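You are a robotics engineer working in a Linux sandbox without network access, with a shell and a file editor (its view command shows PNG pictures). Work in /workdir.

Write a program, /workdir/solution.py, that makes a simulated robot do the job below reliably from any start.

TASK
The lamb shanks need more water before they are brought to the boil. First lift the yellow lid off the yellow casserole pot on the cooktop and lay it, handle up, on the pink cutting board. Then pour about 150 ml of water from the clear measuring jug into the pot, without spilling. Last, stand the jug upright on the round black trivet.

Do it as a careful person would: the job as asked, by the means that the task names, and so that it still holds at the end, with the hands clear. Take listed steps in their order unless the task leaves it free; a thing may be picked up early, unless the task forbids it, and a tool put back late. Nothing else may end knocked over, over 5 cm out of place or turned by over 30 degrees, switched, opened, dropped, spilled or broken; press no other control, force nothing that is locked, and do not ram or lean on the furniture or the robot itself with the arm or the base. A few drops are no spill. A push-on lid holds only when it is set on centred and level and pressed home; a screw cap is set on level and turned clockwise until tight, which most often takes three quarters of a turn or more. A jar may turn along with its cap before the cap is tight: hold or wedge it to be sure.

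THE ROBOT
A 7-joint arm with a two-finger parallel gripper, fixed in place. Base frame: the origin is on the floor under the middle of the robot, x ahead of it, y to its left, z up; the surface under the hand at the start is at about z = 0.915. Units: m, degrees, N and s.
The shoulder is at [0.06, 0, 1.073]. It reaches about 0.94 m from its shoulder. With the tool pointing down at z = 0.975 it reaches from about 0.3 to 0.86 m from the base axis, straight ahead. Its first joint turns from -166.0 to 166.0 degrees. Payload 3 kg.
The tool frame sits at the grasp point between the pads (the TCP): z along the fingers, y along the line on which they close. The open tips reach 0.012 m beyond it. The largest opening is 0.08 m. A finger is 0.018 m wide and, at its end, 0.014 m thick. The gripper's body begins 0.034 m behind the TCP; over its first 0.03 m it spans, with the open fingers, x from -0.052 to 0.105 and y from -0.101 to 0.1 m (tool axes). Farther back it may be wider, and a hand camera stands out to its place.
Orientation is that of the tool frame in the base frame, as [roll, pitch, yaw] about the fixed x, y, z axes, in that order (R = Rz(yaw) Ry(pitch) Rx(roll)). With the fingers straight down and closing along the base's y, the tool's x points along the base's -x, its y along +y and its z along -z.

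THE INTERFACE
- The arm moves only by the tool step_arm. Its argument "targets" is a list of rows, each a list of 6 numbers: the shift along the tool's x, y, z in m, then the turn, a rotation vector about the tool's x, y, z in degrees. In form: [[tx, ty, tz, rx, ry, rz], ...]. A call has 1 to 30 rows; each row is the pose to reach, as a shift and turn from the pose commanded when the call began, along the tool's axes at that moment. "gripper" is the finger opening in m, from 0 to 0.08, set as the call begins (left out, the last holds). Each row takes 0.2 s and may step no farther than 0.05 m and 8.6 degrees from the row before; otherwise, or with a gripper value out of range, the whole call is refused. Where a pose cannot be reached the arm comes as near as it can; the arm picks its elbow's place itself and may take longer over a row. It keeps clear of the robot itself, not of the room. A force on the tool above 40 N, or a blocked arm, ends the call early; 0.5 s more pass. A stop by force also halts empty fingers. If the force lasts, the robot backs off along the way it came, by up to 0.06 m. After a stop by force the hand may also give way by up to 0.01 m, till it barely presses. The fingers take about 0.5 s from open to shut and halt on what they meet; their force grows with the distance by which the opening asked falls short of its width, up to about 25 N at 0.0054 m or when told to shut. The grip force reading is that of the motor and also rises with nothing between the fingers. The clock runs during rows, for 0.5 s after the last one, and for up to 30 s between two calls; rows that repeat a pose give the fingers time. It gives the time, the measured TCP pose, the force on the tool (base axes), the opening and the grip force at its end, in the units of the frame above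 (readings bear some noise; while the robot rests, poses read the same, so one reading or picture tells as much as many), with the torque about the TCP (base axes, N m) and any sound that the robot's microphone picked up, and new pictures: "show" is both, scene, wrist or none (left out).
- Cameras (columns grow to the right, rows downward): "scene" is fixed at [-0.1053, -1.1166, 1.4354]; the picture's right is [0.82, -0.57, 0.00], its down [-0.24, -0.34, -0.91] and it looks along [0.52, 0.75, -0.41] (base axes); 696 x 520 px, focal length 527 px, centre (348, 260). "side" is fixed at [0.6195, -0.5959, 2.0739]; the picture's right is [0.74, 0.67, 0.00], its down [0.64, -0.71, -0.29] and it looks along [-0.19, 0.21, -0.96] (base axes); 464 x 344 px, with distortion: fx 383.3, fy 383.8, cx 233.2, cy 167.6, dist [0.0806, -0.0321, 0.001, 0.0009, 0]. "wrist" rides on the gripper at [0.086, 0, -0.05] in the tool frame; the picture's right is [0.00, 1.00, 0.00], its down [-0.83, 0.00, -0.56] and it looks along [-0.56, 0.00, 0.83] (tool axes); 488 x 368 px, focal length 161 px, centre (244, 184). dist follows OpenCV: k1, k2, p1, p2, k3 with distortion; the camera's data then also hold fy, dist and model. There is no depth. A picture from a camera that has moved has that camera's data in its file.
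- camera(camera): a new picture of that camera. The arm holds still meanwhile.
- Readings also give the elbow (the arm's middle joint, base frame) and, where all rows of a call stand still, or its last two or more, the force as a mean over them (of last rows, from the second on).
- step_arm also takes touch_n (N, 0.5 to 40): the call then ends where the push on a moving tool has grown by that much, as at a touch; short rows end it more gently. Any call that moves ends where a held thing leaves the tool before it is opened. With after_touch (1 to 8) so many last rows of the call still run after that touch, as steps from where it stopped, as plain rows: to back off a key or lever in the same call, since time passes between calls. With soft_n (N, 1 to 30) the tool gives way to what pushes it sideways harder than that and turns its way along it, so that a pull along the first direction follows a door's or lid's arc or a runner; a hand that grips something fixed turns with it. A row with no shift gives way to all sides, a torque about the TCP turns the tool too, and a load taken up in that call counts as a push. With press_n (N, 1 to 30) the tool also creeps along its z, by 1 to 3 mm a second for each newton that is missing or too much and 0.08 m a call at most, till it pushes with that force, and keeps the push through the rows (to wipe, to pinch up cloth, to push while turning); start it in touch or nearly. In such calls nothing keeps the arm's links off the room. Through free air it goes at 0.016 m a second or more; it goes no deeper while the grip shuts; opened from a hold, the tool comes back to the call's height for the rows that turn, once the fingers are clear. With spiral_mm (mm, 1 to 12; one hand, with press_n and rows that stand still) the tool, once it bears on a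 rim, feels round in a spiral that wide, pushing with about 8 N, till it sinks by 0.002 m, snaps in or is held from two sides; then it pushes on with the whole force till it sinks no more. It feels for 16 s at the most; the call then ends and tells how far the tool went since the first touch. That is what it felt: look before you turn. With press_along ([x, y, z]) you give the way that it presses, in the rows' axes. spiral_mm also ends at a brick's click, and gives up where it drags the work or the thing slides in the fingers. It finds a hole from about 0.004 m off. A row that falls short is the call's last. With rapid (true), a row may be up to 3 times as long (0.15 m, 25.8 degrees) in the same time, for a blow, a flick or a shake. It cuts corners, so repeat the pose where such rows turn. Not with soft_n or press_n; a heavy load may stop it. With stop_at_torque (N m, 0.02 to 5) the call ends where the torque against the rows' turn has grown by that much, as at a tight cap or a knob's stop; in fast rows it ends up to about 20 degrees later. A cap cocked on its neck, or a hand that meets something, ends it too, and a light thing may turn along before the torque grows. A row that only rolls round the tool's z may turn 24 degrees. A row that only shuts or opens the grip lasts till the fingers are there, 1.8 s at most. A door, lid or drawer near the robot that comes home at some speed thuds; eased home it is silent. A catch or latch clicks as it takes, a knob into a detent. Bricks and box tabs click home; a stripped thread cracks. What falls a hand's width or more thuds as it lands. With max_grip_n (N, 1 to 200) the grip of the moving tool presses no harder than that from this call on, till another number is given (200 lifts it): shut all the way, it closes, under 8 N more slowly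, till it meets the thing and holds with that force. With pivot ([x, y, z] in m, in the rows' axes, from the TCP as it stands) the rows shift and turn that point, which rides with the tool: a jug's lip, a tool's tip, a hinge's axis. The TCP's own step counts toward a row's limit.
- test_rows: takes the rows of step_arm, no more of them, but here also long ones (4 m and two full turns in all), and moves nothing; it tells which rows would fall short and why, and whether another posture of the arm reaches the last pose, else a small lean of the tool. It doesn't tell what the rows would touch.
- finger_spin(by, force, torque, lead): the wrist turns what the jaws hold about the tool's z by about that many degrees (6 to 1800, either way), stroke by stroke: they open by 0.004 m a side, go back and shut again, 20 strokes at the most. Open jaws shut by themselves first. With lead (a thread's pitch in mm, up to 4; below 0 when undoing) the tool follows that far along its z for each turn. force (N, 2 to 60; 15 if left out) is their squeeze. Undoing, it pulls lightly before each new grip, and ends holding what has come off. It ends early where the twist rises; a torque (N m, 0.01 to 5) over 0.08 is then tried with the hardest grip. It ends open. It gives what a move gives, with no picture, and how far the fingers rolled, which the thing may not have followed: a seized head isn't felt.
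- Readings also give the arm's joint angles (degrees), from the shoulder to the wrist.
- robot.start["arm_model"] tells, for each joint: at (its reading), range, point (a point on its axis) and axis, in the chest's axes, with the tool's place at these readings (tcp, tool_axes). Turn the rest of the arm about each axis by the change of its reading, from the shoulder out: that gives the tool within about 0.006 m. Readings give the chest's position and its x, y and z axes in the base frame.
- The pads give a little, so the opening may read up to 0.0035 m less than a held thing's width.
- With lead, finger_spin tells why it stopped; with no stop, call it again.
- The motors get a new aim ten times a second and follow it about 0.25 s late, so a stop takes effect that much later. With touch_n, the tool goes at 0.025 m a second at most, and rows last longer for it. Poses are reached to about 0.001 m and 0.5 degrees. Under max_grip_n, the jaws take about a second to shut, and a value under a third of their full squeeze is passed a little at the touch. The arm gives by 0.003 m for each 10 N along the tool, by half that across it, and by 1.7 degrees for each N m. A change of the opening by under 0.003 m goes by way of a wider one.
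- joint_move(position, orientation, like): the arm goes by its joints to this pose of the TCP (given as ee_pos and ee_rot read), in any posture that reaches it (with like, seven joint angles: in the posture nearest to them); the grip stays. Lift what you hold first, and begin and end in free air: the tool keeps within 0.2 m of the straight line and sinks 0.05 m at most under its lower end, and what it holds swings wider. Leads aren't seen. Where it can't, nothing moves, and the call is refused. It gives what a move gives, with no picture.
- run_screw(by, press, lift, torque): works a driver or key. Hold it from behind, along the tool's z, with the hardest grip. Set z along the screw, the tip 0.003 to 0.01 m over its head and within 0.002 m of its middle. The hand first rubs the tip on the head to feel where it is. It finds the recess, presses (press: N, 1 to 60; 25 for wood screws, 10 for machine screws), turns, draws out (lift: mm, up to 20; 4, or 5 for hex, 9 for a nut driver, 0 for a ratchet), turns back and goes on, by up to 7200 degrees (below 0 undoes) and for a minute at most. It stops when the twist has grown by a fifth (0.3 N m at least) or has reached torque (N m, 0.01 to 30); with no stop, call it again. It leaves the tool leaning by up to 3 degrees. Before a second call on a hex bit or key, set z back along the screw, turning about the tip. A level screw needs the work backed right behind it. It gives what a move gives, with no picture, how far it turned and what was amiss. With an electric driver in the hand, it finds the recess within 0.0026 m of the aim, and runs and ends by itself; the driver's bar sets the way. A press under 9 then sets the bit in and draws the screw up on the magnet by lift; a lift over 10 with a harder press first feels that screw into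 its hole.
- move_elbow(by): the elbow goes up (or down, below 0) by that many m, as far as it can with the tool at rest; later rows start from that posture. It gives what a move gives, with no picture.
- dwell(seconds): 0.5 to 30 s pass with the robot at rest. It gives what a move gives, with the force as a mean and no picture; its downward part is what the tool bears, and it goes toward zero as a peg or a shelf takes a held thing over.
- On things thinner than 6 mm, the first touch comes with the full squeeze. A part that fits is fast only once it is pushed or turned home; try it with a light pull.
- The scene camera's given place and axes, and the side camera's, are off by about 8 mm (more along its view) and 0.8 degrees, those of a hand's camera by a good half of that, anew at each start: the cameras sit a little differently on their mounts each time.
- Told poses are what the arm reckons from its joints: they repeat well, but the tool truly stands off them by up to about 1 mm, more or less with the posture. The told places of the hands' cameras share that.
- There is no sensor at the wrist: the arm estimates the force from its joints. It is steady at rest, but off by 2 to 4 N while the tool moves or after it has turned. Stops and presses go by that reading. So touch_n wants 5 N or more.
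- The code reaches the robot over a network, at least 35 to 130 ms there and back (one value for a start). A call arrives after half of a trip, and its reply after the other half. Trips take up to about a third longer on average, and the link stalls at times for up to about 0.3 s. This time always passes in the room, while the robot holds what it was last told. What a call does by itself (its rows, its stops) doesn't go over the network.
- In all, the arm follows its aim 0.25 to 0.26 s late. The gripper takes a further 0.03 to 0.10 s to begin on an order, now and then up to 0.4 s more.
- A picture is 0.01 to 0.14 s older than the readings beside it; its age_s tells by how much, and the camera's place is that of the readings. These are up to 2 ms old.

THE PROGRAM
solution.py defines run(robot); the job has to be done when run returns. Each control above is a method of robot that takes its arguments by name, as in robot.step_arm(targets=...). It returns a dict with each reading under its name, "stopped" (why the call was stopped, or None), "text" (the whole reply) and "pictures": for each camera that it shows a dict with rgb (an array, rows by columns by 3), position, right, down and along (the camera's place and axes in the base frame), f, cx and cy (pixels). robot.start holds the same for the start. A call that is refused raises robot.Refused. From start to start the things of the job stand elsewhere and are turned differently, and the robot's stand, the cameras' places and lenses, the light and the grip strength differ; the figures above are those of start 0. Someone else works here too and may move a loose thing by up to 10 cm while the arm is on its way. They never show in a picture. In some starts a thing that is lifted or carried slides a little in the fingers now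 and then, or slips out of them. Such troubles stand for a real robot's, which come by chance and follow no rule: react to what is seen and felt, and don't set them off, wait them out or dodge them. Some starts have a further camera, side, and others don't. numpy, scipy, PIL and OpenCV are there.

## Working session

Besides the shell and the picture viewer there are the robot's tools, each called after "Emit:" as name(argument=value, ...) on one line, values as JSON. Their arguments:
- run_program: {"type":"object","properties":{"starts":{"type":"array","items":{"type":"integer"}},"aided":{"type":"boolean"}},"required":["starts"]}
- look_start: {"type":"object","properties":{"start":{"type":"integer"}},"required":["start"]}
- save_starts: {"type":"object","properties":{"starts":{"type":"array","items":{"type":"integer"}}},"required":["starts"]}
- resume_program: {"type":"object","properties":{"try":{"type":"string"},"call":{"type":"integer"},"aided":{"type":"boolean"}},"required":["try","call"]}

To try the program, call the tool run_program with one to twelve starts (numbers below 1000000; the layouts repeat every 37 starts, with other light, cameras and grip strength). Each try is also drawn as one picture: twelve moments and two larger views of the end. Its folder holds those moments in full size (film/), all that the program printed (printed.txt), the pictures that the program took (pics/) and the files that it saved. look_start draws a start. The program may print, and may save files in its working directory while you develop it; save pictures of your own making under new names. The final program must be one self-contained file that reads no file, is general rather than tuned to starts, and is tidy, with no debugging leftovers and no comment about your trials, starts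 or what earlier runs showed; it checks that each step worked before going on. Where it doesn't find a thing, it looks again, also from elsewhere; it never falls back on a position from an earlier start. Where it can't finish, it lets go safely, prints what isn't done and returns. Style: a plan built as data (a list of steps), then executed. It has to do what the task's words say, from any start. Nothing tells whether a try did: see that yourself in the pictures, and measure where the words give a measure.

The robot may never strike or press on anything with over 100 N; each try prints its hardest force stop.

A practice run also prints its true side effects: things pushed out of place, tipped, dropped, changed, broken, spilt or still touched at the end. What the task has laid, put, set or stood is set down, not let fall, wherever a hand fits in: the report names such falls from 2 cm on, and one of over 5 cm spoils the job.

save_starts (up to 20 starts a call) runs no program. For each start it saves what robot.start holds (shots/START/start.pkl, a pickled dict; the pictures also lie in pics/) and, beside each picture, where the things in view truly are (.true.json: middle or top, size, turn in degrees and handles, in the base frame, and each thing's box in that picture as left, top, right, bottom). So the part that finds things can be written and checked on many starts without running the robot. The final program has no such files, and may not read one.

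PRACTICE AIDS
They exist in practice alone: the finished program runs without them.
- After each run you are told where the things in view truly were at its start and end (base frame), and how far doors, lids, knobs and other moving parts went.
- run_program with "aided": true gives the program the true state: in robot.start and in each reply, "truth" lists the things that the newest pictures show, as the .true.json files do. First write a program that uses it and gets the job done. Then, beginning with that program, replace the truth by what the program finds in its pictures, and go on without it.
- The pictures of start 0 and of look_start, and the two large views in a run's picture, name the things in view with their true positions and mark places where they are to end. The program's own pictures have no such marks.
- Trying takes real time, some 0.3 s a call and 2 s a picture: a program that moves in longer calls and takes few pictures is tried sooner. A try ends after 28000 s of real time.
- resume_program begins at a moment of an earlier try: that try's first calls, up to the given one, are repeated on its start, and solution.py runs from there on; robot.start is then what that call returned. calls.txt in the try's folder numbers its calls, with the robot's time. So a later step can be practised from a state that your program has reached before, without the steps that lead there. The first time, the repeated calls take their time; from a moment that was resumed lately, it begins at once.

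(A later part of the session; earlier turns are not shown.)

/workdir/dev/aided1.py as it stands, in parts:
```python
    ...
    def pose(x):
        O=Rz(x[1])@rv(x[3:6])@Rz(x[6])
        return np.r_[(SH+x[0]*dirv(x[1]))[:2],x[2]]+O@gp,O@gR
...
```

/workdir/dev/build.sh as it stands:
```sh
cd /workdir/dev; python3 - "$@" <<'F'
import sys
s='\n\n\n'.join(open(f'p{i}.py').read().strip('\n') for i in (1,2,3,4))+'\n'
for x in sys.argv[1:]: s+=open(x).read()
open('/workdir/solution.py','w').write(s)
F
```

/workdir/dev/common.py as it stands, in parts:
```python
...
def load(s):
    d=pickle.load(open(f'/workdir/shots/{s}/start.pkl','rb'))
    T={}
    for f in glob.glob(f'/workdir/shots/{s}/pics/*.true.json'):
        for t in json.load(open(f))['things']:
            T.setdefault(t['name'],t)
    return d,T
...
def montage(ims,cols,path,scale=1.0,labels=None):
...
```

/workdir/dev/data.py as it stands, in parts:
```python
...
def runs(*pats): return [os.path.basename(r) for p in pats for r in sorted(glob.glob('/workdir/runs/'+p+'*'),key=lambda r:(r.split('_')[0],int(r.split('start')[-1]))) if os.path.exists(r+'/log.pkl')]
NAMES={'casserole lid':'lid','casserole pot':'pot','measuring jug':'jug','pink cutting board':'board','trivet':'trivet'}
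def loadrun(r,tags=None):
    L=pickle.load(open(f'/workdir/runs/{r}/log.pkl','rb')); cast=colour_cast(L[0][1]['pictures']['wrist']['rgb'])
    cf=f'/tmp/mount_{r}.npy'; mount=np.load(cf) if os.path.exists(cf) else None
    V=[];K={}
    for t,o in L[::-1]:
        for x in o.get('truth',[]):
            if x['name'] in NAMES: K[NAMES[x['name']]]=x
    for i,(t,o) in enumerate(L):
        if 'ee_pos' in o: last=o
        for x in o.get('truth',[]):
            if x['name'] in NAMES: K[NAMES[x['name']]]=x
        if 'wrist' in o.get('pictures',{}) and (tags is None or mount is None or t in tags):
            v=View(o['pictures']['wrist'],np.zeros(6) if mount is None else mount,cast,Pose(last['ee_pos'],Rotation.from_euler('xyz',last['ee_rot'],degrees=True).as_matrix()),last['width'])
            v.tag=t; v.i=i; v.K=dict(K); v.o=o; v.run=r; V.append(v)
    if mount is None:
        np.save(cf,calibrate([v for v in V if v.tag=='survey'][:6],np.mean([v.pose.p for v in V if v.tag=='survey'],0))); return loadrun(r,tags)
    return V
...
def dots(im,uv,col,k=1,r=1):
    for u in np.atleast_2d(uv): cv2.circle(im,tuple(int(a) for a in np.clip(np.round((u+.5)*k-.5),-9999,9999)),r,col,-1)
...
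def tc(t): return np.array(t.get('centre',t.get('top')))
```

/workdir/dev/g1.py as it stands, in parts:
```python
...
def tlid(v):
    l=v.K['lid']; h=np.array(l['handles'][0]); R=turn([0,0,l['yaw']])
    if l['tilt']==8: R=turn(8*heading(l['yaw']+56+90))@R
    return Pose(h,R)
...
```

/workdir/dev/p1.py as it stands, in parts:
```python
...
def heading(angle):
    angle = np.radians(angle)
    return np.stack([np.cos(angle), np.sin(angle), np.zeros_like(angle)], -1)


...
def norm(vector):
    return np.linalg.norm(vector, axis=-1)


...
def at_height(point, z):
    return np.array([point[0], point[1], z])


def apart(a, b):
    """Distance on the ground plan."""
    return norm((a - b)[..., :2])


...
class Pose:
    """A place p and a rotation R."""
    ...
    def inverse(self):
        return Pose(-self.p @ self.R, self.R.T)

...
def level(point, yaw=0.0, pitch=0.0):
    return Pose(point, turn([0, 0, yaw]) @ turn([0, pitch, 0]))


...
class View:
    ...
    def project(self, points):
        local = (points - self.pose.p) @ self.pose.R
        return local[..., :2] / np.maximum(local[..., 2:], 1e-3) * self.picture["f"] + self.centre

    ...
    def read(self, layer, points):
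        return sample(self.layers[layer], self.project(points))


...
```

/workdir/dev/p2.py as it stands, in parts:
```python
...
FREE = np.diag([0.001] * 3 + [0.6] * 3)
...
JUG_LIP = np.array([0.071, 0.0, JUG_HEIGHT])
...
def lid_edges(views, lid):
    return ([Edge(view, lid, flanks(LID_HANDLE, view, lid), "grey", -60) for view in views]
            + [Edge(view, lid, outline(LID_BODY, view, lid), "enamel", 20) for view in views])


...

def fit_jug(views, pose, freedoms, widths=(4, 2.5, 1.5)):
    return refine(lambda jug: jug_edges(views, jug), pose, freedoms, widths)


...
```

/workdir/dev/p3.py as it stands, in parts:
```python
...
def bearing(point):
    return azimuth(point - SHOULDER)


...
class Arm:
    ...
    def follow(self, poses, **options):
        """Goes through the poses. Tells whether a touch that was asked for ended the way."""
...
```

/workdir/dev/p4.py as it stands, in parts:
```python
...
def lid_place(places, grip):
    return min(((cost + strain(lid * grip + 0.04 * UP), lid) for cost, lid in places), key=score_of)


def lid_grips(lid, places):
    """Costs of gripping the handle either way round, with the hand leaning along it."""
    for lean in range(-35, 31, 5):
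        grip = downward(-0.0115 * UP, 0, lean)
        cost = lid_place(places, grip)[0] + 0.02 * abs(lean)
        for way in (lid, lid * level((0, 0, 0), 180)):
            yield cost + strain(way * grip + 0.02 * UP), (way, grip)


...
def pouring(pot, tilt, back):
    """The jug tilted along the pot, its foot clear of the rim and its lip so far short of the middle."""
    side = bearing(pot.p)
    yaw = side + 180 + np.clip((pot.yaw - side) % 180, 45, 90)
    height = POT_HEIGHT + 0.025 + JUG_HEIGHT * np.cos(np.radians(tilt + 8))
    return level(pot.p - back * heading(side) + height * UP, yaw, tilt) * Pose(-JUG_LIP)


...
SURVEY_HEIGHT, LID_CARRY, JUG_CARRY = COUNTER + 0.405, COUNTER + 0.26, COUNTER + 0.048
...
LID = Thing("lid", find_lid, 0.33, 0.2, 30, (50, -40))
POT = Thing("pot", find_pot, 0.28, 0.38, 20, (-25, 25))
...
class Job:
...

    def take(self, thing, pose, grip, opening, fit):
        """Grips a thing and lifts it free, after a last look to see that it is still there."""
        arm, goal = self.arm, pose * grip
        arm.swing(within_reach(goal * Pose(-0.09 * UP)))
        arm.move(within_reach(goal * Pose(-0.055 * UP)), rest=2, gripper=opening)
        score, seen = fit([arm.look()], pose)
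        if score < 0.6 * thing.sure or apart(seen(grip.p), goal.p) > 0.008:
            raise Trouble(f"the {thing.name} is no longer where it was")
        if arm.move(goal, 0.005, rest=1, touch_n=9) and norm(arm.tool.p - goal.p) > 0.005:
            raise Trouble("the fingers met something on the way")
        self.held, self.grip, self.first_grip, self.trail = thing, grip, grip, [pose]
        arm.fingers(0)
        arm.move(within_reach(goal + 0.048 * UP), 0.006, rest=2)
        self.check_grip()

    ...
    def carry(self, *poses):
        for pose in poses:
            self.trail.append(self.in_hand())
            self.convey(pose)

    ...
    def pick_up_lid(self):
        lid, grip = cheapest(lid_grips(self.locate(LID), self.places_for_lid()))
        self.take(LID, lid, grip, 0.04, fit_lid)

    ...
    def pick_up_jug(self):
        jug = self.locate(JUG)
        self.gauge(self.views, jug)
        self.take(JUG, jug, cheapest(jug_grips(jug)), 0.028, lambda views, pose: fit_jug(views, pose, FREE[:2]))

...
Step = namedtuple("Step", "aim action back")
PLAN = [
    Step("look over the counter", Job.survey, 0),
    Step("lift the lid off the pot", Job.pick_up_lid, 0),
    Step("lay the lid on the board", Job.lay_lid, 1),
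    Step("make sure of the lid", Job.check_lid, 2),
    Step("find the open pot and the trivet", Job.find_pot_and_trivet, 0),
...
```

Emit:
run_program(starts=[0,2,24], aided=true)

```text
start 0: the program ran to its end; ended at 210 s after 111 calls; force stops 0; side effects: none; picture: runs/014_start0/film.png
truly, at the start (base frame, m): casserole lid middle [0.678, -0.159, 1.06], turned -119.0 degrees; pink cutting board middle [0.642, -0.396, 0.922], turned 0.0 degrees; measuring jug middle [0.311, -0.357, 0.987], turned -138.0 degrees; casserole pot middle [0.671, -0.116, 0.97], turned -105.0 degrees; trivet top [0.296, -0.785, 0.933], turned 113.0 degrees; onion wedge middle [0.599, -0.116, 0.969], turned 44.0 degrees; onion wedge middle [0.612, -0.065, 0.97], turned 72.0 degrees; lamb shank middle [0.626, -0.142, 0.952], turned -101.0 degrees; lamb shank middle [0.689, -0.039, 0.956], turned 162.0 degrees
truly, at the end (base frame, m): casserole lid middle [0.622, -0.427, 0.966], turned 131.0 degrees; pink cutting board middle [0.642, -0.396, 0.922], turned 0.0 degrees; measuring jug middle [0.296, -0.767, 1.005], turned 88.0 degrees; casserole pot middle [0.671, -0.116, 0.97], turned -105.0 degrees; trivet top [0.296, -0.785, 0.933], turned 113.0 degrees
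truly, parts that move: back right burner knob turns from 0 (shut) to 190 (open) degrees: 0 at the start, 0 to 0 on the way, 0 at the end; top kitchen unit drawer slides from 0 (shut) to 635 (open) mm: 0 at the start, 0 to 0 on the way, 0 at the end; second kitchen unit drawer slides from 0 (shut) to 635 (open) mm: 0 at the start, 0 to 0 on the way, 0 at the end; front right burner knob turns from 0 (shut) to 190 (open) degrees: 0 at the start, 0 to 0 on the way, 0 at the end; oven dial turns from 0 (shut) to 240 (open) degrees: 0 at the start, 0 to 0 on the way, 0 at the end; back left burner knob turns from 0 (shut) to 190 (open) degrees: 0 at the start, 0 to 0 on the way, 0 at the end

start 2: the program ran to its end; ended at 207 s after 108 calls; force stops 0; side effects: none; picture: runs/014_start2/film.png
truly, at the start (base frame, m): casserole lid middle [0.778, 0.341, 1.06], turned -119.0 degrees; pink cutting board middle [0.891, -0.011, 0.922], turned 9.0 degrees; measuring jug middle [0.37, 0.095, 0.987], turned -90.0 degrees; casserole pot middle [0.771, 0.384, 0.97], turned -105.0 degrees; trivet top [0.369, -0.133, 0.933], turned -5.0 degrees; mushroom gills middle [0.638, -0.297, 0.958], turned -70.0 degrees; mushroom gills middle [0.634, -0.31, 0.958], turned -70.0 degrees; mushroom gills middle [0.655, -0.288, 0.958], turned -70.0 degrees; mushroom stem middle [0.665, -0.315, 0.969], turned -70.0 degrees; mushroom gills middle [0.64, -0.33, 0.958], turned -70.0 degrees; mushroom gills middle [0.674, -0.284, 0.958], turned -70.0 degrees; trivet middle [0.369, -0.133, 0.924], turned -5.0 degrees; mushroom gills middle [0.65, -0.344, 0.958], turned -70.0 degrees; mushroom gills middle [0.685, -0.291, 0.958], turned -70.0 degrees; portobello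 mushroom middle [0.665, -0.315, 0.951], turned -70.0 degrees; mushroom gills middle [0.663, -0.346, 0.958], turned -70.0 degrees
truly, at the end (base frame, m): casserole lid middle [0.879, -0.018, 0.966], turned 130.0 degrees; pink cutting board middle [0.891, -0.011, 0.922], turned 9.0 degrees; measuring jug middle [0.38, -0.125, 1.005], turned 28.0 degrees; casserole pot middle [0.771, 0.384, 0.97], turned -105.0 degrees; trivet top [0.369, -0.133, 0.933], turned -5.0 degrees; trivet middle [0.369, -0.133, 0.924], turned -5.0 degrees; mushroom gills middle [0.638, -0.297, 0.958], turned -70.0 degrees; mushroom gills middle [0.655, -0.288, 0.958], turned -70.0 degrees; mushroom gills middle [0.634, -0.31, 0.958], turned -70.0 degrees; mushroom gills middle [0.674, -0.284, 0.958], turned -70.0 degrees; mushroom stem middle [0.665, -0.315, 0.969], turned -70.0 degrees; mushroom gills middle [0.64, -0.33, 0.958], turned -70.0 degrees; mushroom gills middle [0.685, -0.291, 0.958], turned -70.0 degrees; portobello mushroom middle [0.665, -0.315, 0.951], turned -70.0 degrees; mushroom gills middle [0.65, -0.344, 0.958], turned -70.0 degrees; mushroom gills middle [0.694, -0.311, 0.958], turned -70.0 degrees
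truly, parts that move: front right burner knob turns from 0 (shut) to 190 (open) degrees: 0 at the start, 0 to 0 on the way, 0 at the end; back right burner knob turns from 0 (shut) to 190 (open) degrees: 0 at the start, 0 to 0 on the way, 0 at the end; top kitchen unit drawer slides from 0 (shut) to 635 (open) mm: 0 at the start, 0 to 0 on the way, 0 at the end; oven dial turns from 0 (shut) to 240 (open) degrees: 0 at the start, 0 to 0 on the way, 0 at the end

start 24: the program ran to its end; ended at 184 s after 100 calls; force stops 0; side effects: none; picture: runs/014_start24/film.png
truly, at the start (base frame, m): casserole lid middle [0.678, -0.159, 1.06], turned -119.0 degrees; pink cutting board middle [0.641, -0.56, 0.922], turned -20.0 degrees; measuring jug middle [0.372, -0.421, 0.987], turned 46.0 degrees; casserole pot middle [0.671, -0.117, 0.97], turned -105.0 degrees; trivet top [0.324, -0.753, 0.933], turned 131.0 degrees
truly, at the end (base frame, m): casserole lid middle [0.641, -0.561, 0.966], turned -90.0 degrees; pink cutting board middle [0.641, -0.56, 0.922], turned -20.0 degrees; measuring jug middle [0.321, -0.738, 1.005], turned 112.0 degrees; casserole pot middle [0.671, -0.117, 0.97], turned -105.0 degrees; trivet top [0.324, -0.753, 0.933], turned 131.0 degrees
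truly, parts that move: front right burner knob turns from 0 (shut) to 190 (open) degrees: 0 at the start, 0 to 0 on the way, 0 at the end; back right burner knob turns from 0 (shut) to 190 (open) degrees: 0 at the start, 0 to 0 on the way, 0 at the end; top kitchen unit drawer slides from 0 (shut) to 635 (open) mm: 0 at the start, 0 to 0 on the way, 0 at the end
```

```bash
cd /workdir/runs; for s in 0 2 24; do echo == $s; grep -v '^#' 014_start$s/printed.txt | cut -c1-170; done
```

```text
== 0
@ 17 survey calibrate [ 0.0031 -0.001   0.0095 -0.1621 -0.3491 -0.2675]  1.9s
@ 17 survey calibrate [ 0.001   0.0018  0.0055 -0.0699  1.1345  0.1142]  1.3s
@ 17 survey.search find_jug 0.5606 [ 0.3231 -0.3461  0.917 ] y41.8 t0.0  1.2s
@ 17 survey.search find_trivet 0.8242 [ 0.297  -0.7827  0.933 ] y112.0 t0.0  0.5s
@ 17 survey find_board 0.9601 [ 0.642  -0.3962  0.929 ] y1.0 t0.0  0.2s
@ 21 pick_up_lid.locate find_lid 0.5308 [ 0.6785 -0.1637  1.0936] y62.1 t7.7  0.6s
@ 25 pick_up_lid.locate find_lid 0.5145 [ 0.6805 -0.1613  1.0938] y61.3 t7.6  0.6s
@ 28 pick_up_lid.take fit_lid 0.4607 [ 0.6879 -0.1504  1.0936] y-118.2 t6.7  0.0s
Could not lift the lid off the pot: the lid is no longer where it was
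@ 33 pick_up_lid.locate find_lid 0.5085 [ 0.6805 -0.162   1.0926] y61.5 t7.9  0.6s
@ 36 pick_up_lid.take fit_lid 0.4883 [ 0.6841 -0.1574  1.0937] y-118.4 t7.4  0.0s
@ 40 pick_up_lid.check_grip find_slip 0.2208 [ 0.6813 -0.1615  1.14  ] y-118.1 t6.8 SLIP -0 -2 0.2s
@ 43 lay_lid.has_moved find_board 0.9854 [ 0.641  -0.3972  0.929 ] y1.0 t0.0  0.1s
@ 46 lay_lid.check_grip find_slip 0.2866 [ 0.6221 -0.4268  1.1771] y130.9 t0.3 SLIP -2 0 0.2s
@ 47 lay_lid.has_moved find_board 0.9833 [ 0.641  -0.3972  0.929 ] y1.0 t0.0  0.1s
@ 56 check_lid.locate find_lid 0.5452 [ 0.6227 -0.4263  0.998 ] y130.9 t0.3  0.6s
@ 60 find_pot_and_trivet.locate find_pot 0.4085 [ 0.6722 -0.1171  0.915 ] y75.0 t0.0  0.5s
@ 64 find_pot_and_trivet.locate find_pot 0.4041 [ 0.674  -0.1155  0.915 ] y75.0 t0.0  0.5s
@ 66 find_pot_and_trivet.locate find_trivet 0.8354 [ 0.297  -0.7827  0.933 ] y112.0 t0.0  0.1s
@ 72 pick_up_jug.locate find_jug 0.5967 [ 0.3223 -0.3469  0.9159] y43.0 t0.0  0.5s
@ 72 pick_up_jug.gauge find_water 0.5033 0.0442 ML 306 0.0s
@ 75 pick_up_jug.take fit_jug 0.6192 [ 0.3216 -0.347   0.9159] y43.0 t0.0  0.0s
@ 79 pick_up_jug.check_grip find_slip 0.4428 [ 0.318  -0.3468  0.966 ] y43.4 t1.8 SLIP -2 -2 0.2s
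@ 82 pour.check_grip find_slip 0.4083 [ 0.4125 -0.0647  0.9589] y-104.4 t2.0 SLIP 4 -2 0.2s
@ 85 pour.has_moved find_pot 0.3833 [ 0.6727 -0.1151  0.915 ] y75.5 t0.0  0.2s
@ 91 pour.check_grip find_slip 0.5004 [ 0.4116 -0.0638  0.9627] y-104.5 t1.9 SLIP -0 -2 0.2s
@ 92 pour.gauge find_water 0.4864 0.0218 ML 135 0.0s
@ 93 stand_jug.has_moved find_trivet 0.7558 [ 0.2945 -0.7852  0.933 ] y112.0 t0.0  0.1s
@ 97 stand_jug.check_grip find_slip 0.4317 [ 0.2513 -0.6172  0.9627] y-89.7 t2.1 SLIP -0 -2 0.2s
@ 98 stand_jug.has_moved find_trivet 0.7484 [ 0.2945 -0.7852  0.933 ] y112.0 t0.0  0.1s
@ 100 stand_jug.has_moved find_trivet 0.341 [ 0.297  -0.7877  0.933 ] y112.0 t0.0  0.1s
@ 110 check_jug.locate find_jug 0.6714 [ 0.2967 -0.7813  0.9346] y-92.3 t0.0  0.3s
@ 110 check_jug.gauge find_water 0.5537 0.025 ML 159 0.0s
Poured about 147 ml.
Done.
                                                                                                                                                                          
== 2
@ 17 survey calibrate [-0.0065 -0.0004  0.     -0.1078 -0.2769  0.2197]  2.5s
@ 17 survey calibrate [ 0.0008 -0.0014  0.0021 -0.9187  0.5854 -0.1578]  1.9s
@ 17 survey.search find_jug 0.6025 [0.3702 0.1089 0.9151] y90.1 t0.0  1.6s
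@ 17 survey.search find_trivet 0.8027 [ 0.3683 -0.133   0.933 ] y176.0 t0.0  0.5s
@ 17 survey find_board 0.9704 [ 0.8878 -0.0121  0.929 ] y10.0 t0.0  0.2s
@ 21 pick_up_lid.locate find_lid 0.5195 [0.7776 0.3355 1.0915] y61.7 t8.0  0.6s
@ 24 pick_up_lid.take fit_lid 0.5002 [0.7818 0.3401 1.0931] y-119.4 t8.2  0.1s
@ 28 pick_up_lid.check_grip find_slip 0.1064 [0.7782 0.3343 1.1456] y-119.0 t12.9 SLIP -6 6 0.2s
@ 31 lay_lid.has_moved find_board 0.4857 [ 0.8898 -0.0101  0.929 ] y10.0 t0.0  0.1s
@ 34 lay_lid.check_grip find_slip 0.1307 [ 0.8723 -0.0118  1.1789] y130.1 t10.0 SLIP -6 10 0.2s
@ 35 lay_lid.has_moved find_board 0.9922 [ 0.8868 -0.0071  0.929 ] y10.0 t0.0  0.1s
@ 44 check_lid.locate find_lid 0.4871 [ 0.8759 -0.0155  0.998 ] y129.7 t1.2  0.7s
@ 48 find_pot_and_trivet.locate find_pot 0.4579 [0.7696 0.3821 0.915 ] y75.6 t0.0  0.5s
@ 50 find_pot_and_trivet.locate find_trivet 0.8675 [ 0.3683 -0.133   0.933 ] y176.0 t0.0  0.1s
@ 56 pick_up_jug.locate find_jug 0.5624 [0.369  0.1097 0.9163] y90.4 t0.0  0.4s
@ 56 pick_up_jug.gauge find_water 0.5584 0.0438 ML 303 0.0s
@ 59 pick_up_jug.take fit_jug 0.4797 [0.3691 0.1096 0.9163] y90.4 t0.0  0.0s
@ 63 pick_up_jug.check_grip find_slip 0.3329 [0.3693 0.108  0.9677] y90.4 t0.3 SLIP -4 0 0.3s
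Could not pour the water into the pot: stopped in row 28: the held thing left the tool; the commanded pose is now the measured one
@ 71 pick_up_jug.locate find_jug 0.5406 [0.4295 0.1764 0.9157] y-173.8 t0.0  0.4s
@ 71 pick_up_jug.gauge find_water 0.3981 0.043 ML 297 0.0s
@ 74 pick_up_jug.take fit_jug 0.4937 [0.4294 0.1774 0.9157] y-173.8 t0.0  0.0s
@ 78 pick_up_jug.check_grip find_slip 0.4759 [0.4296 0.1767 0.9639] y-173.9 t0.1 SLIP 0 0 0.2s
@ 80 pour.check_grip find_slip 0.5329 [0.5271 0.2526 0.9644] y-104.5 t2.2 SLIP -2 2 0.2s
@ 83 pour.has_moved find_pot 0.3361 [0.7678 0.3824 0.915 ] y76.6 t0.0  0.2s
@ 89 pour.check_grip find_slip 0.5454 [0.5308 0.2528 0.9608] y-104.4 t0.2 SLIP 2 0 0.2s
@ 90 pour.gauge find_water 0.4569 0.0214 ML 132 0.0s
@ 91 stand_jug.has_moved find_trivet 0.5281 [ 0.3658 -0.133   0.933 ] y176.0 t0.0  0.1s
@ 93 stand_jug.check_grip find_slip 0.3738 [ 0.3684 -0.133   0.9641] y-150.0 t0.1 SLIP -0 0 0.2s
@ 94 stand_jug.has_moved find_trivet 0.455 [ 0.3683 -0.133   0.933 ] y176.0 t0.0  0.1s
@ 96 stand_jug.has_moved find_trivet 0.4822 [ 0.3683 -0.1305  0.933 ] y176.0 t0.0  0.1s
@ 107 check_jug.locate find_jug 0.6185 [ 0.3667 -0.1314  0.9339] y-152.5 t0.0  0.3s
@ 107 check_jug.gauge find_water 0.5832 0.0232 ML 146 0.0s
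Poured about 151 ml.
Done.
                                                                                                                                                                          
== 24
@ 17 survey calibrate [-0.0007  0.0016 -0.0004  0.4322 -0.0866 -0.1364]  1.5s
@ 17 survey calibrate [-0.0036 -0.0028 -0.0051  0.409   0.3102  0.4554]  2.0s
@ 17 survey.search find_jug 0.6734 [ 0.3621 -0.4309  0.917 ] y-134.3 t0.0  1.9s
@ 17 survey.search find_trivet 0.8198 [ 0.3254 -0.7528  0.933 ] y132.0 t0.0  0.8s
@ 17 survey find_board 0.9898 [ 0.6415 -0.5592  0.929 ] y160.0 t0.0  0.2s
@ 21 pick_up_lid.locate find_lid 0.4707 [ 0.6786 -0.1641  1.0933] y62.3 t7.3  0.7s
@ 25 pick_up_lid.locate find_lid 0.4757 [ 0.6797 -0.1612  1.0941] y60.9 t7.2  0.7s
@ 28 pick_up_lid.take fit_lid 0.4525 [ 0.6814 -0.1617  1.0921] y-118.5 t7.9  0.0s
@ 32 pick_up_lid.check_grip find_slip 0.4073 [ 0.6798 -0.1606  1.1404] y-119.3 t7.1 SLIP 2 0 0.2s
@ 35 lay_lid.has_moved find_board 0.989 [ 0.6375 -0.5602  0.929 ] y160.0 t0.0  0.1s
@ 38 lay_lid.check_grip find_slip 0.401 [ 0.6406 -0.5567  1.1751] y-89.8 t0.2 SLIP 2 -0 0.2s
@ 39 lay_lid.has_moved find_board 0.9728 [ 0.6375 -0.5602  0.929 ] y160.0 t0.0  0.1s
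@ 48 check_lid.locate find_lid 0.4927 [ 0.6405 -0.5572  0.9992] y89.5 t1.3  0.6s
@ 52 find_pot_and_trivet.locate find_pot 0.4461 [ 0.6705 -0.1166  0.915 ] y75.4 t0.0  0.5s
@ 56 find_pot_and_trivet.locate find_pot 0.3935 [ 0.6731 -0.1156  0.915 ] y74.5 t0.0  0.5s
@ 58 find_pot_and_trivet.locate find_trivet 0.7974 [ 0.3254 -0.7528  0.933 ] y132.0 t0.0  0.1s
@ 64 pick_up_jug.locate find_jug 0.6096 [ 0.3622 -0.4311  0.9158] y-134.1 t0.0  0.4s
@ 64 pick_up_jug.gauge find_water 0.5873 0.0448 ML 311 0.0s
@ 67 pick_up_jug.take fit_jug 0.5976 [ 0.3623 -0.4302  0.9158] y-134.1 t0.0  0.0s
@ 71 pick_up_jug.check_grip find_slip 0.4642 [ 0.3628 -0.4304  0.9615] y-134.1 t0.2 SLIP 2 -0 0.2s
@ 73 pour.check_grip find_slip 0.5023 [ 0.4044 -0.0627  0.9602] y-105.5 t1.9 SLIP 2 -2 0.2s
@ 76 pour.has_moved find_pot 0.3588 [ 0.6723 -0.116   0.915 ] y75.6 t0.0  0.2s
@ 82 pour.check_grip find_slip 0.5799 [ 0.4078 -0.0649  0.9596] y-105.5 t0.4 SLIP 2 0 0.2s
@ 83 pour.gauge find_water 0.4625 0.0248 ML 158 0.0s
@ 84 stand_jug.has_moved find_trivet 0.8263 [ 0.3229 -0.7528  0.933 ] y132.0 t0.0  0.1s
@ 86 stand_jug.check_grip find_slip 0.5576 [ 0.2698 -0.594   0.9656] y-69.9 t0.3 SLIP -0 -0 0.2s
@ 87 stand_jug.has_moved find_trivet 0.8337 [ 0.3229 -0.7553  0.933 ] y132.0 t0.0  0.1s
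@ 89 stand_jug.has_moved find_trivet 0.5911 [ 0.3229 -0.7553  0.933 ] y132.0 t0.0  0.1s
@ 99 check_jug.locate find_jug 0.6416 [ 0.3267 -0.7515  0.9347] y-68.3 t0.0  0.3s
@ 99 check_jug.gauge find_water 0.5357 0.0274 ML 177 0.0s
Poured about 134 ml.
Done.
                                                                                                                                                                          
```

View /workdir/runs/014_start0/film.png

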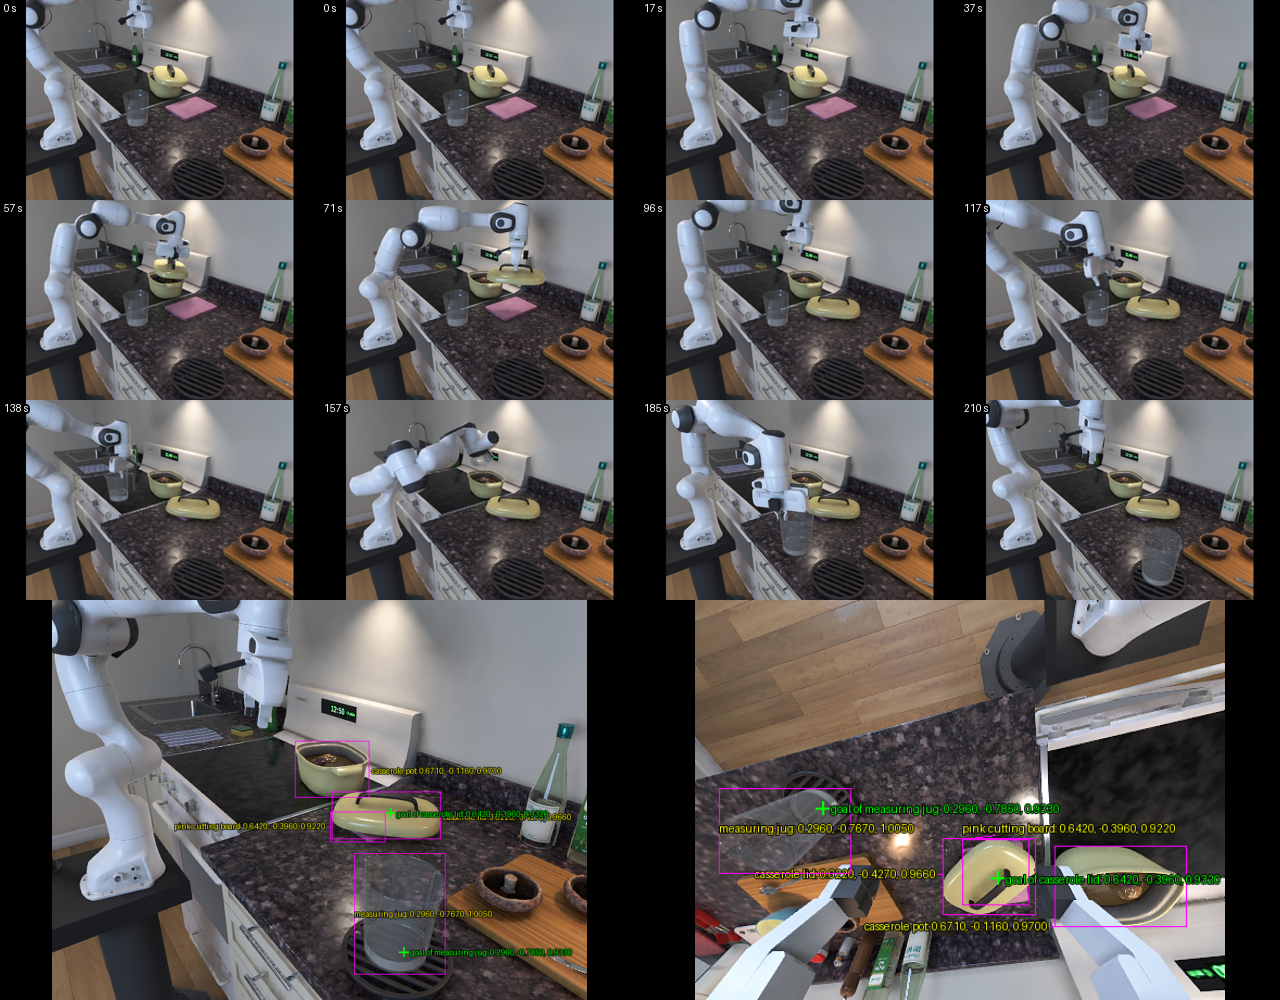

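```bash
cd /workdir/dev
grep '^#' ../runs/014_start2/printed.txt | sed -n '30,42p' | cut -c1-230; cat > hand.py <<'E'
import sys
from data import *
def truth(o,name):
    for t in o.get('truth',[]):
        if t['name']==name: return t
np.set_printoptions(precision=0)
for r in runs(*sys.argv[1:]):
    L=pickle.load(open(f'/workdir/runs/{r}/log.pkl','rb')); print(r); prev={}; ref=None
    for i,(t,o) in enumerate(L):
        if 'ee_pos' in o:
            m=o; T=Pose(o['ee_pos'],Rotation.from_euler('xyz',o['ee_rot'],degrees=True).as_matrix())
            if m['width']>.026: ref=None
        if not o.get('pictures'): continue
        held=('casserole lid' if 'lid' in t else 'measuring jug') if m['width']<.026 else None
        for n in NAMES:
            x=truth(o,n)
            if not x: continue
            c=tc(x)[:2]
            if n in prev and n!=held and norm(c-prev[n])>.012: print('  MOVED',i,t,m['clock'],n,1000*(c-prev[n]))
            prev[n]=c
        if held and truth(o,held):
            x=truth(o,held); now=1000*np.r_[T.inverse()(x['handles'][0]),T.inverse()(x['centre'])]
            if ref is None or abs(now-ref).max()>3.5: print(' ',i,t,m['clock'],'h',now[:3],'c',now[3:],'tilt',x['tilt'],'w',m['width'],'' if ref is None else 'CHANGE'); ref=now
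E
python3 hand.py 014; cat > dump.py <<'E'


def _dump(job):
    job.pick_up_jug(); pot=job.poses[POT]
    job.carry(level(at_height(pot.p - 0.27 * heading(bearing(pot.p)), JUG_CARRY), pouring(pot, 0, 0).yaw), pouring(pot,55,.24))
    lip=pouring(pot,55,.24)(JUG_LIP); y=pouring(pot,0,0).yaw
    job.arm.follow([level(lip,y,t)*Pose(-JUG_LIP)*job.grip for t in np.r_[np.arange(57,100,2),[100]*12]])
    raise RuntimeError('dumped')
PLAN.append(Step('dump',_dump,0))
E
cat > t21.py <<'E'
from data import *
ims=[]
for r in ('014_start0','014_start2'):
    V=loadrun(r); 
    for v in V:
        if v.tag in('pick_up_lid.take','lay_lid.check_grip'):
            from g1 import tlid
            l=tlid(v); im=v.picture['rgb'].copy()
            for e in lid_edges([v],l): dots(im,v.project(l(e.points)),(255,0,0))
            ims.append(im)
montage(ims[1:5],4,'/tmp/m.png')
E
sed -i "s/v.tag=='survey'/v.tag in ('survey','survey.sweep')/g" data.py; python3 t21.py
```

```text
# 55 pick_up_jug.locate t 96.8 [0.4131, 0.1196, 1.1384] [-179.9, -11.9, 6.7] F [5.3, -4.6, 0.6] w 0.0798 0.0 q [34, -42, -12, 149, -13, 61, -157]   
# 57 pick_up_jug.take t 102.5 [0.4026, 0.0557, 1.1246] [176.0, -0.2, -147.7] F [0.8, -2.3, -0.5] w 0.0798 0.1 q [-3, -38, 9, 145, 9, 74, -31]   
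# 58 pick_up_jug.take t 103.8 [0.4012, 0.0592, 1.0907] [176.1, 0.3, -147.6] F [0.8, -2.1, 0.1] w 0.0283 0.0 q [-4, -37, 10, 150, 10, 69, -32]   
# 60 pick_up_jug.take t 107.1 [0.3994, 0.0611, 1.0355] [175.9, -0.2, -147.7] F [0.5, -0.4, 0.2] w 0.0283 0.0 q [-3, -34, 11, 156, 11, 60, -32]   
# 61 pick_up_jug.take t 108.4 [0.3992, 0.0615, 1.0356] [175.9, -0.1, -147.6] F [0.6, 0.4, 1.0] w 0.0032 28.0 q [-3, -34, 11, 156, 11, 60, -32]   
# 62 pick_up_jug.take t 111.0 [0.3995, 0.0608, 1.083] [176.3, -0.1, -147.6] F [0.7, -0.6, -5.5] w 0.0032 28.1 q [-3, -37, 10, 151, 10, 68, -31]   
# 64 pour.convey t 117.4 [0.472, 0.2327, 1.083] [176.0, 0.1, -31.3] F [4.0, -2.3, -0.9] w 0.0 20.1 q [22, -11, 8, 129, 0, 66, -119] stopped in row 28: the held thing left the tool; the commanded pose is now the measured one  
# 65 let_go t 119.3 [0.4719, 0.2325, 1.1451] [176.0, 0.1, -31.4] F [3.4, -3.1, -1.5] w 0.0 20.3 q [22, -13, 7, 122, 0, 75, -119]   
# 66 pick_up_jug.locate t 124.9 [0.4154, 0.227, 1.1381] [179.9, -12.0, 161.2] F [-1.5, 0.6, -1.9] w 0.0797 0.0 q [5, -21, 21, 128, 16, 81, 39]   
# 68 pick_up_jug.locate t 128.3 [0.4586, 0.1366, 1.138] [-179.8, -12.2, -109.7] F [1.6, -0.5, -0.4] w 0.0797 0.0 q [12, -20, 9, 128, -6, 79, -48]   
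# 70 pick_up_jug.locate t 132.8 [0.484, 0.1985, 1.139] [-179.9, -11.8, 13.6] F [4.4, -1.2, -0.7] w 0.0797 0.0 q [34, -23, -7, 135, -6, 56, -164]   
# 72 pick_up_jug.take t 136.0 [0.4786, 0.2154, 1.1239] [176.2, -0.2, -51.9] F [4.0, -3.1, -0.6] w 0.0797 0.2 q [27, -13, 1, 124, -1, 72, -100]   
# 73 pick_up_jug.take t 137.4 [0.4773, 0.2144, 1.0899] [175.9, 0.2, -51.9] F [4.6, -1.3, -0.4] w 0.0283 0.1 q [27, -12, 1, 128, 0, 68, -101]   
014_start0
  40 pick_up_lid.check_grip 57.5 h [  0.  -0. -10.] c [-0. -0. 22.] tilt 7 w 0.022 
  79 pick_up_jug.check_grip 130.9 h [ 53. -26.  38.] c [ 9. 40. 51.] tilt 0 w 0.0028 
014_start2
  28 pick_up_lid.check_grip 39.9 h [-9. -1. -8.] c [ 7. -1. 19.] tilt 8 w 0.0218 
  63 pick_up_jug.check_grip 111.0 h [ 50. -28.  38.] c [ 5. 40. 51.] tilt 1 w 0.0032 
  MOVED 67 pick_up_jug.locate 124.9 measuring jug [73. 84.]
  78 pick_up_jug.check_grip 144.7 h [ 52. -25.  37.] c [ 7. 41. 50.] tilt 0 w 0.0029 
014_start24
  32 pick_up_lid.check_grip 46.5 h [ 4. -0. -8.] c [-10.  -0.  21.] tilt 8 w 0.0218 
  71 pick_up_jug.check_grip 120.9 h [52. 26. 38.] c [  8. -40.  50.] tilt 0 w 0.0029 
```

View /tmp/m.png

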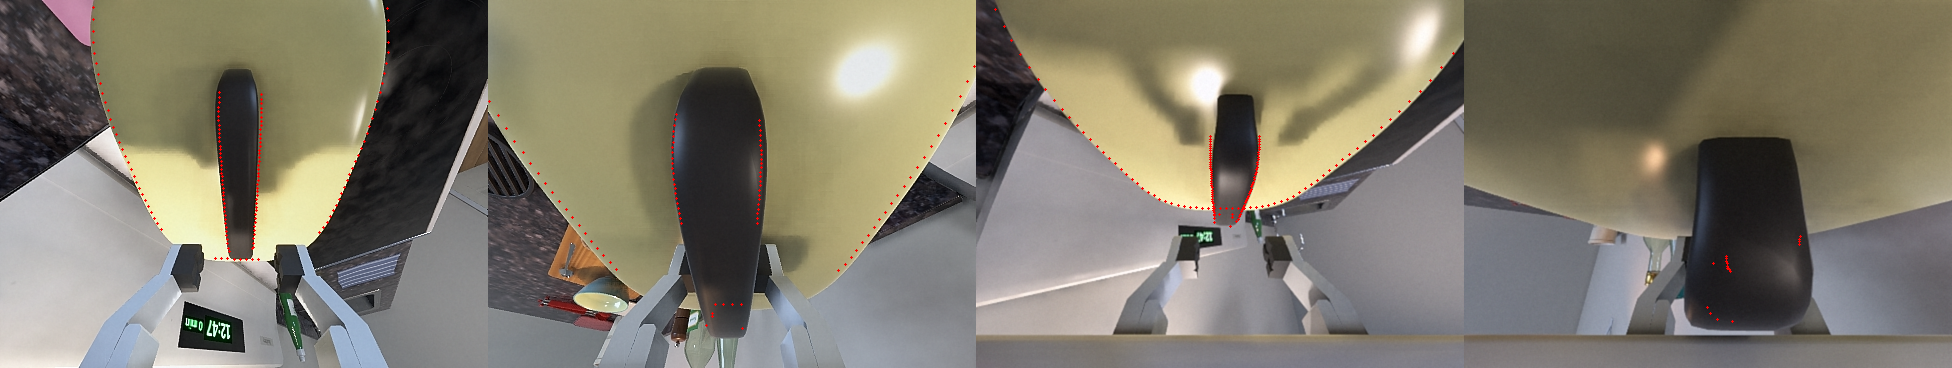

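```bash
cd /workdir/dev; python3 - <<'E'
s=open('p4.py').read()
s=s.replace("cost = lid_place(places, grip)[0] + 0.02 * abs(lean)","cost = lid_place(places, grip)[0] + max(0.04 * lean, -0.015 * lean)")
s=s.replace("def take(self, thing, pose, grip, opening, fit):","def take(self, thing, pose, grip, opening, fit, slack):")
s=s.replace("apart(seen(grip.p), goal.p) > 0.008:","(abs(pose.inverse()(seen.p)) > slack).any():")
s=s.replace("self.take(LID, lid, grip, 0.04, fit_lid)","self.take(LID, lid, grip, 0.04, fit_lid, (0.02, 0.007, 0.008))")
s=s.replace("0.028, lambda views, pose: fit_jug(views, pose, FREE[:2]))","0.028, fit_jug, 0.006)")
open('p4.py','w').write(s)
s=open('p2.py').read()
s=s.replace("def fit_jug(views, pose, freedoms, widths","def fit_jug(views, pose, freedoms=FREE[:2], widths")
open('p2.py','w').write(s)
E
sh build.sh dump.py logw.py; cat > brief.sh <<'E'
for d in /workdir/runs/$1_*; do echo "== $(basename $d): $(grep -E 'find_water' $d/printed.txt | awk '{printf "%s(%.2f) ", $8,$5}') SLIP $(grep SLIP $d/printed.txt | sed -E 's/.*find_slip (0\...|-0...).*SLIP (\S+) (\S+).*/\1:\2,\3/' | tr '\n' ' ')"; grep -v '^[#@]' $d/printed.txt | grep -v '^ *$' | grep -v -E '^Done|Traceback|dumped|in run|_run\(|step.action|in _dump|\^\^' | cut -c1-170; done
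E
```

```text
(no output)
```

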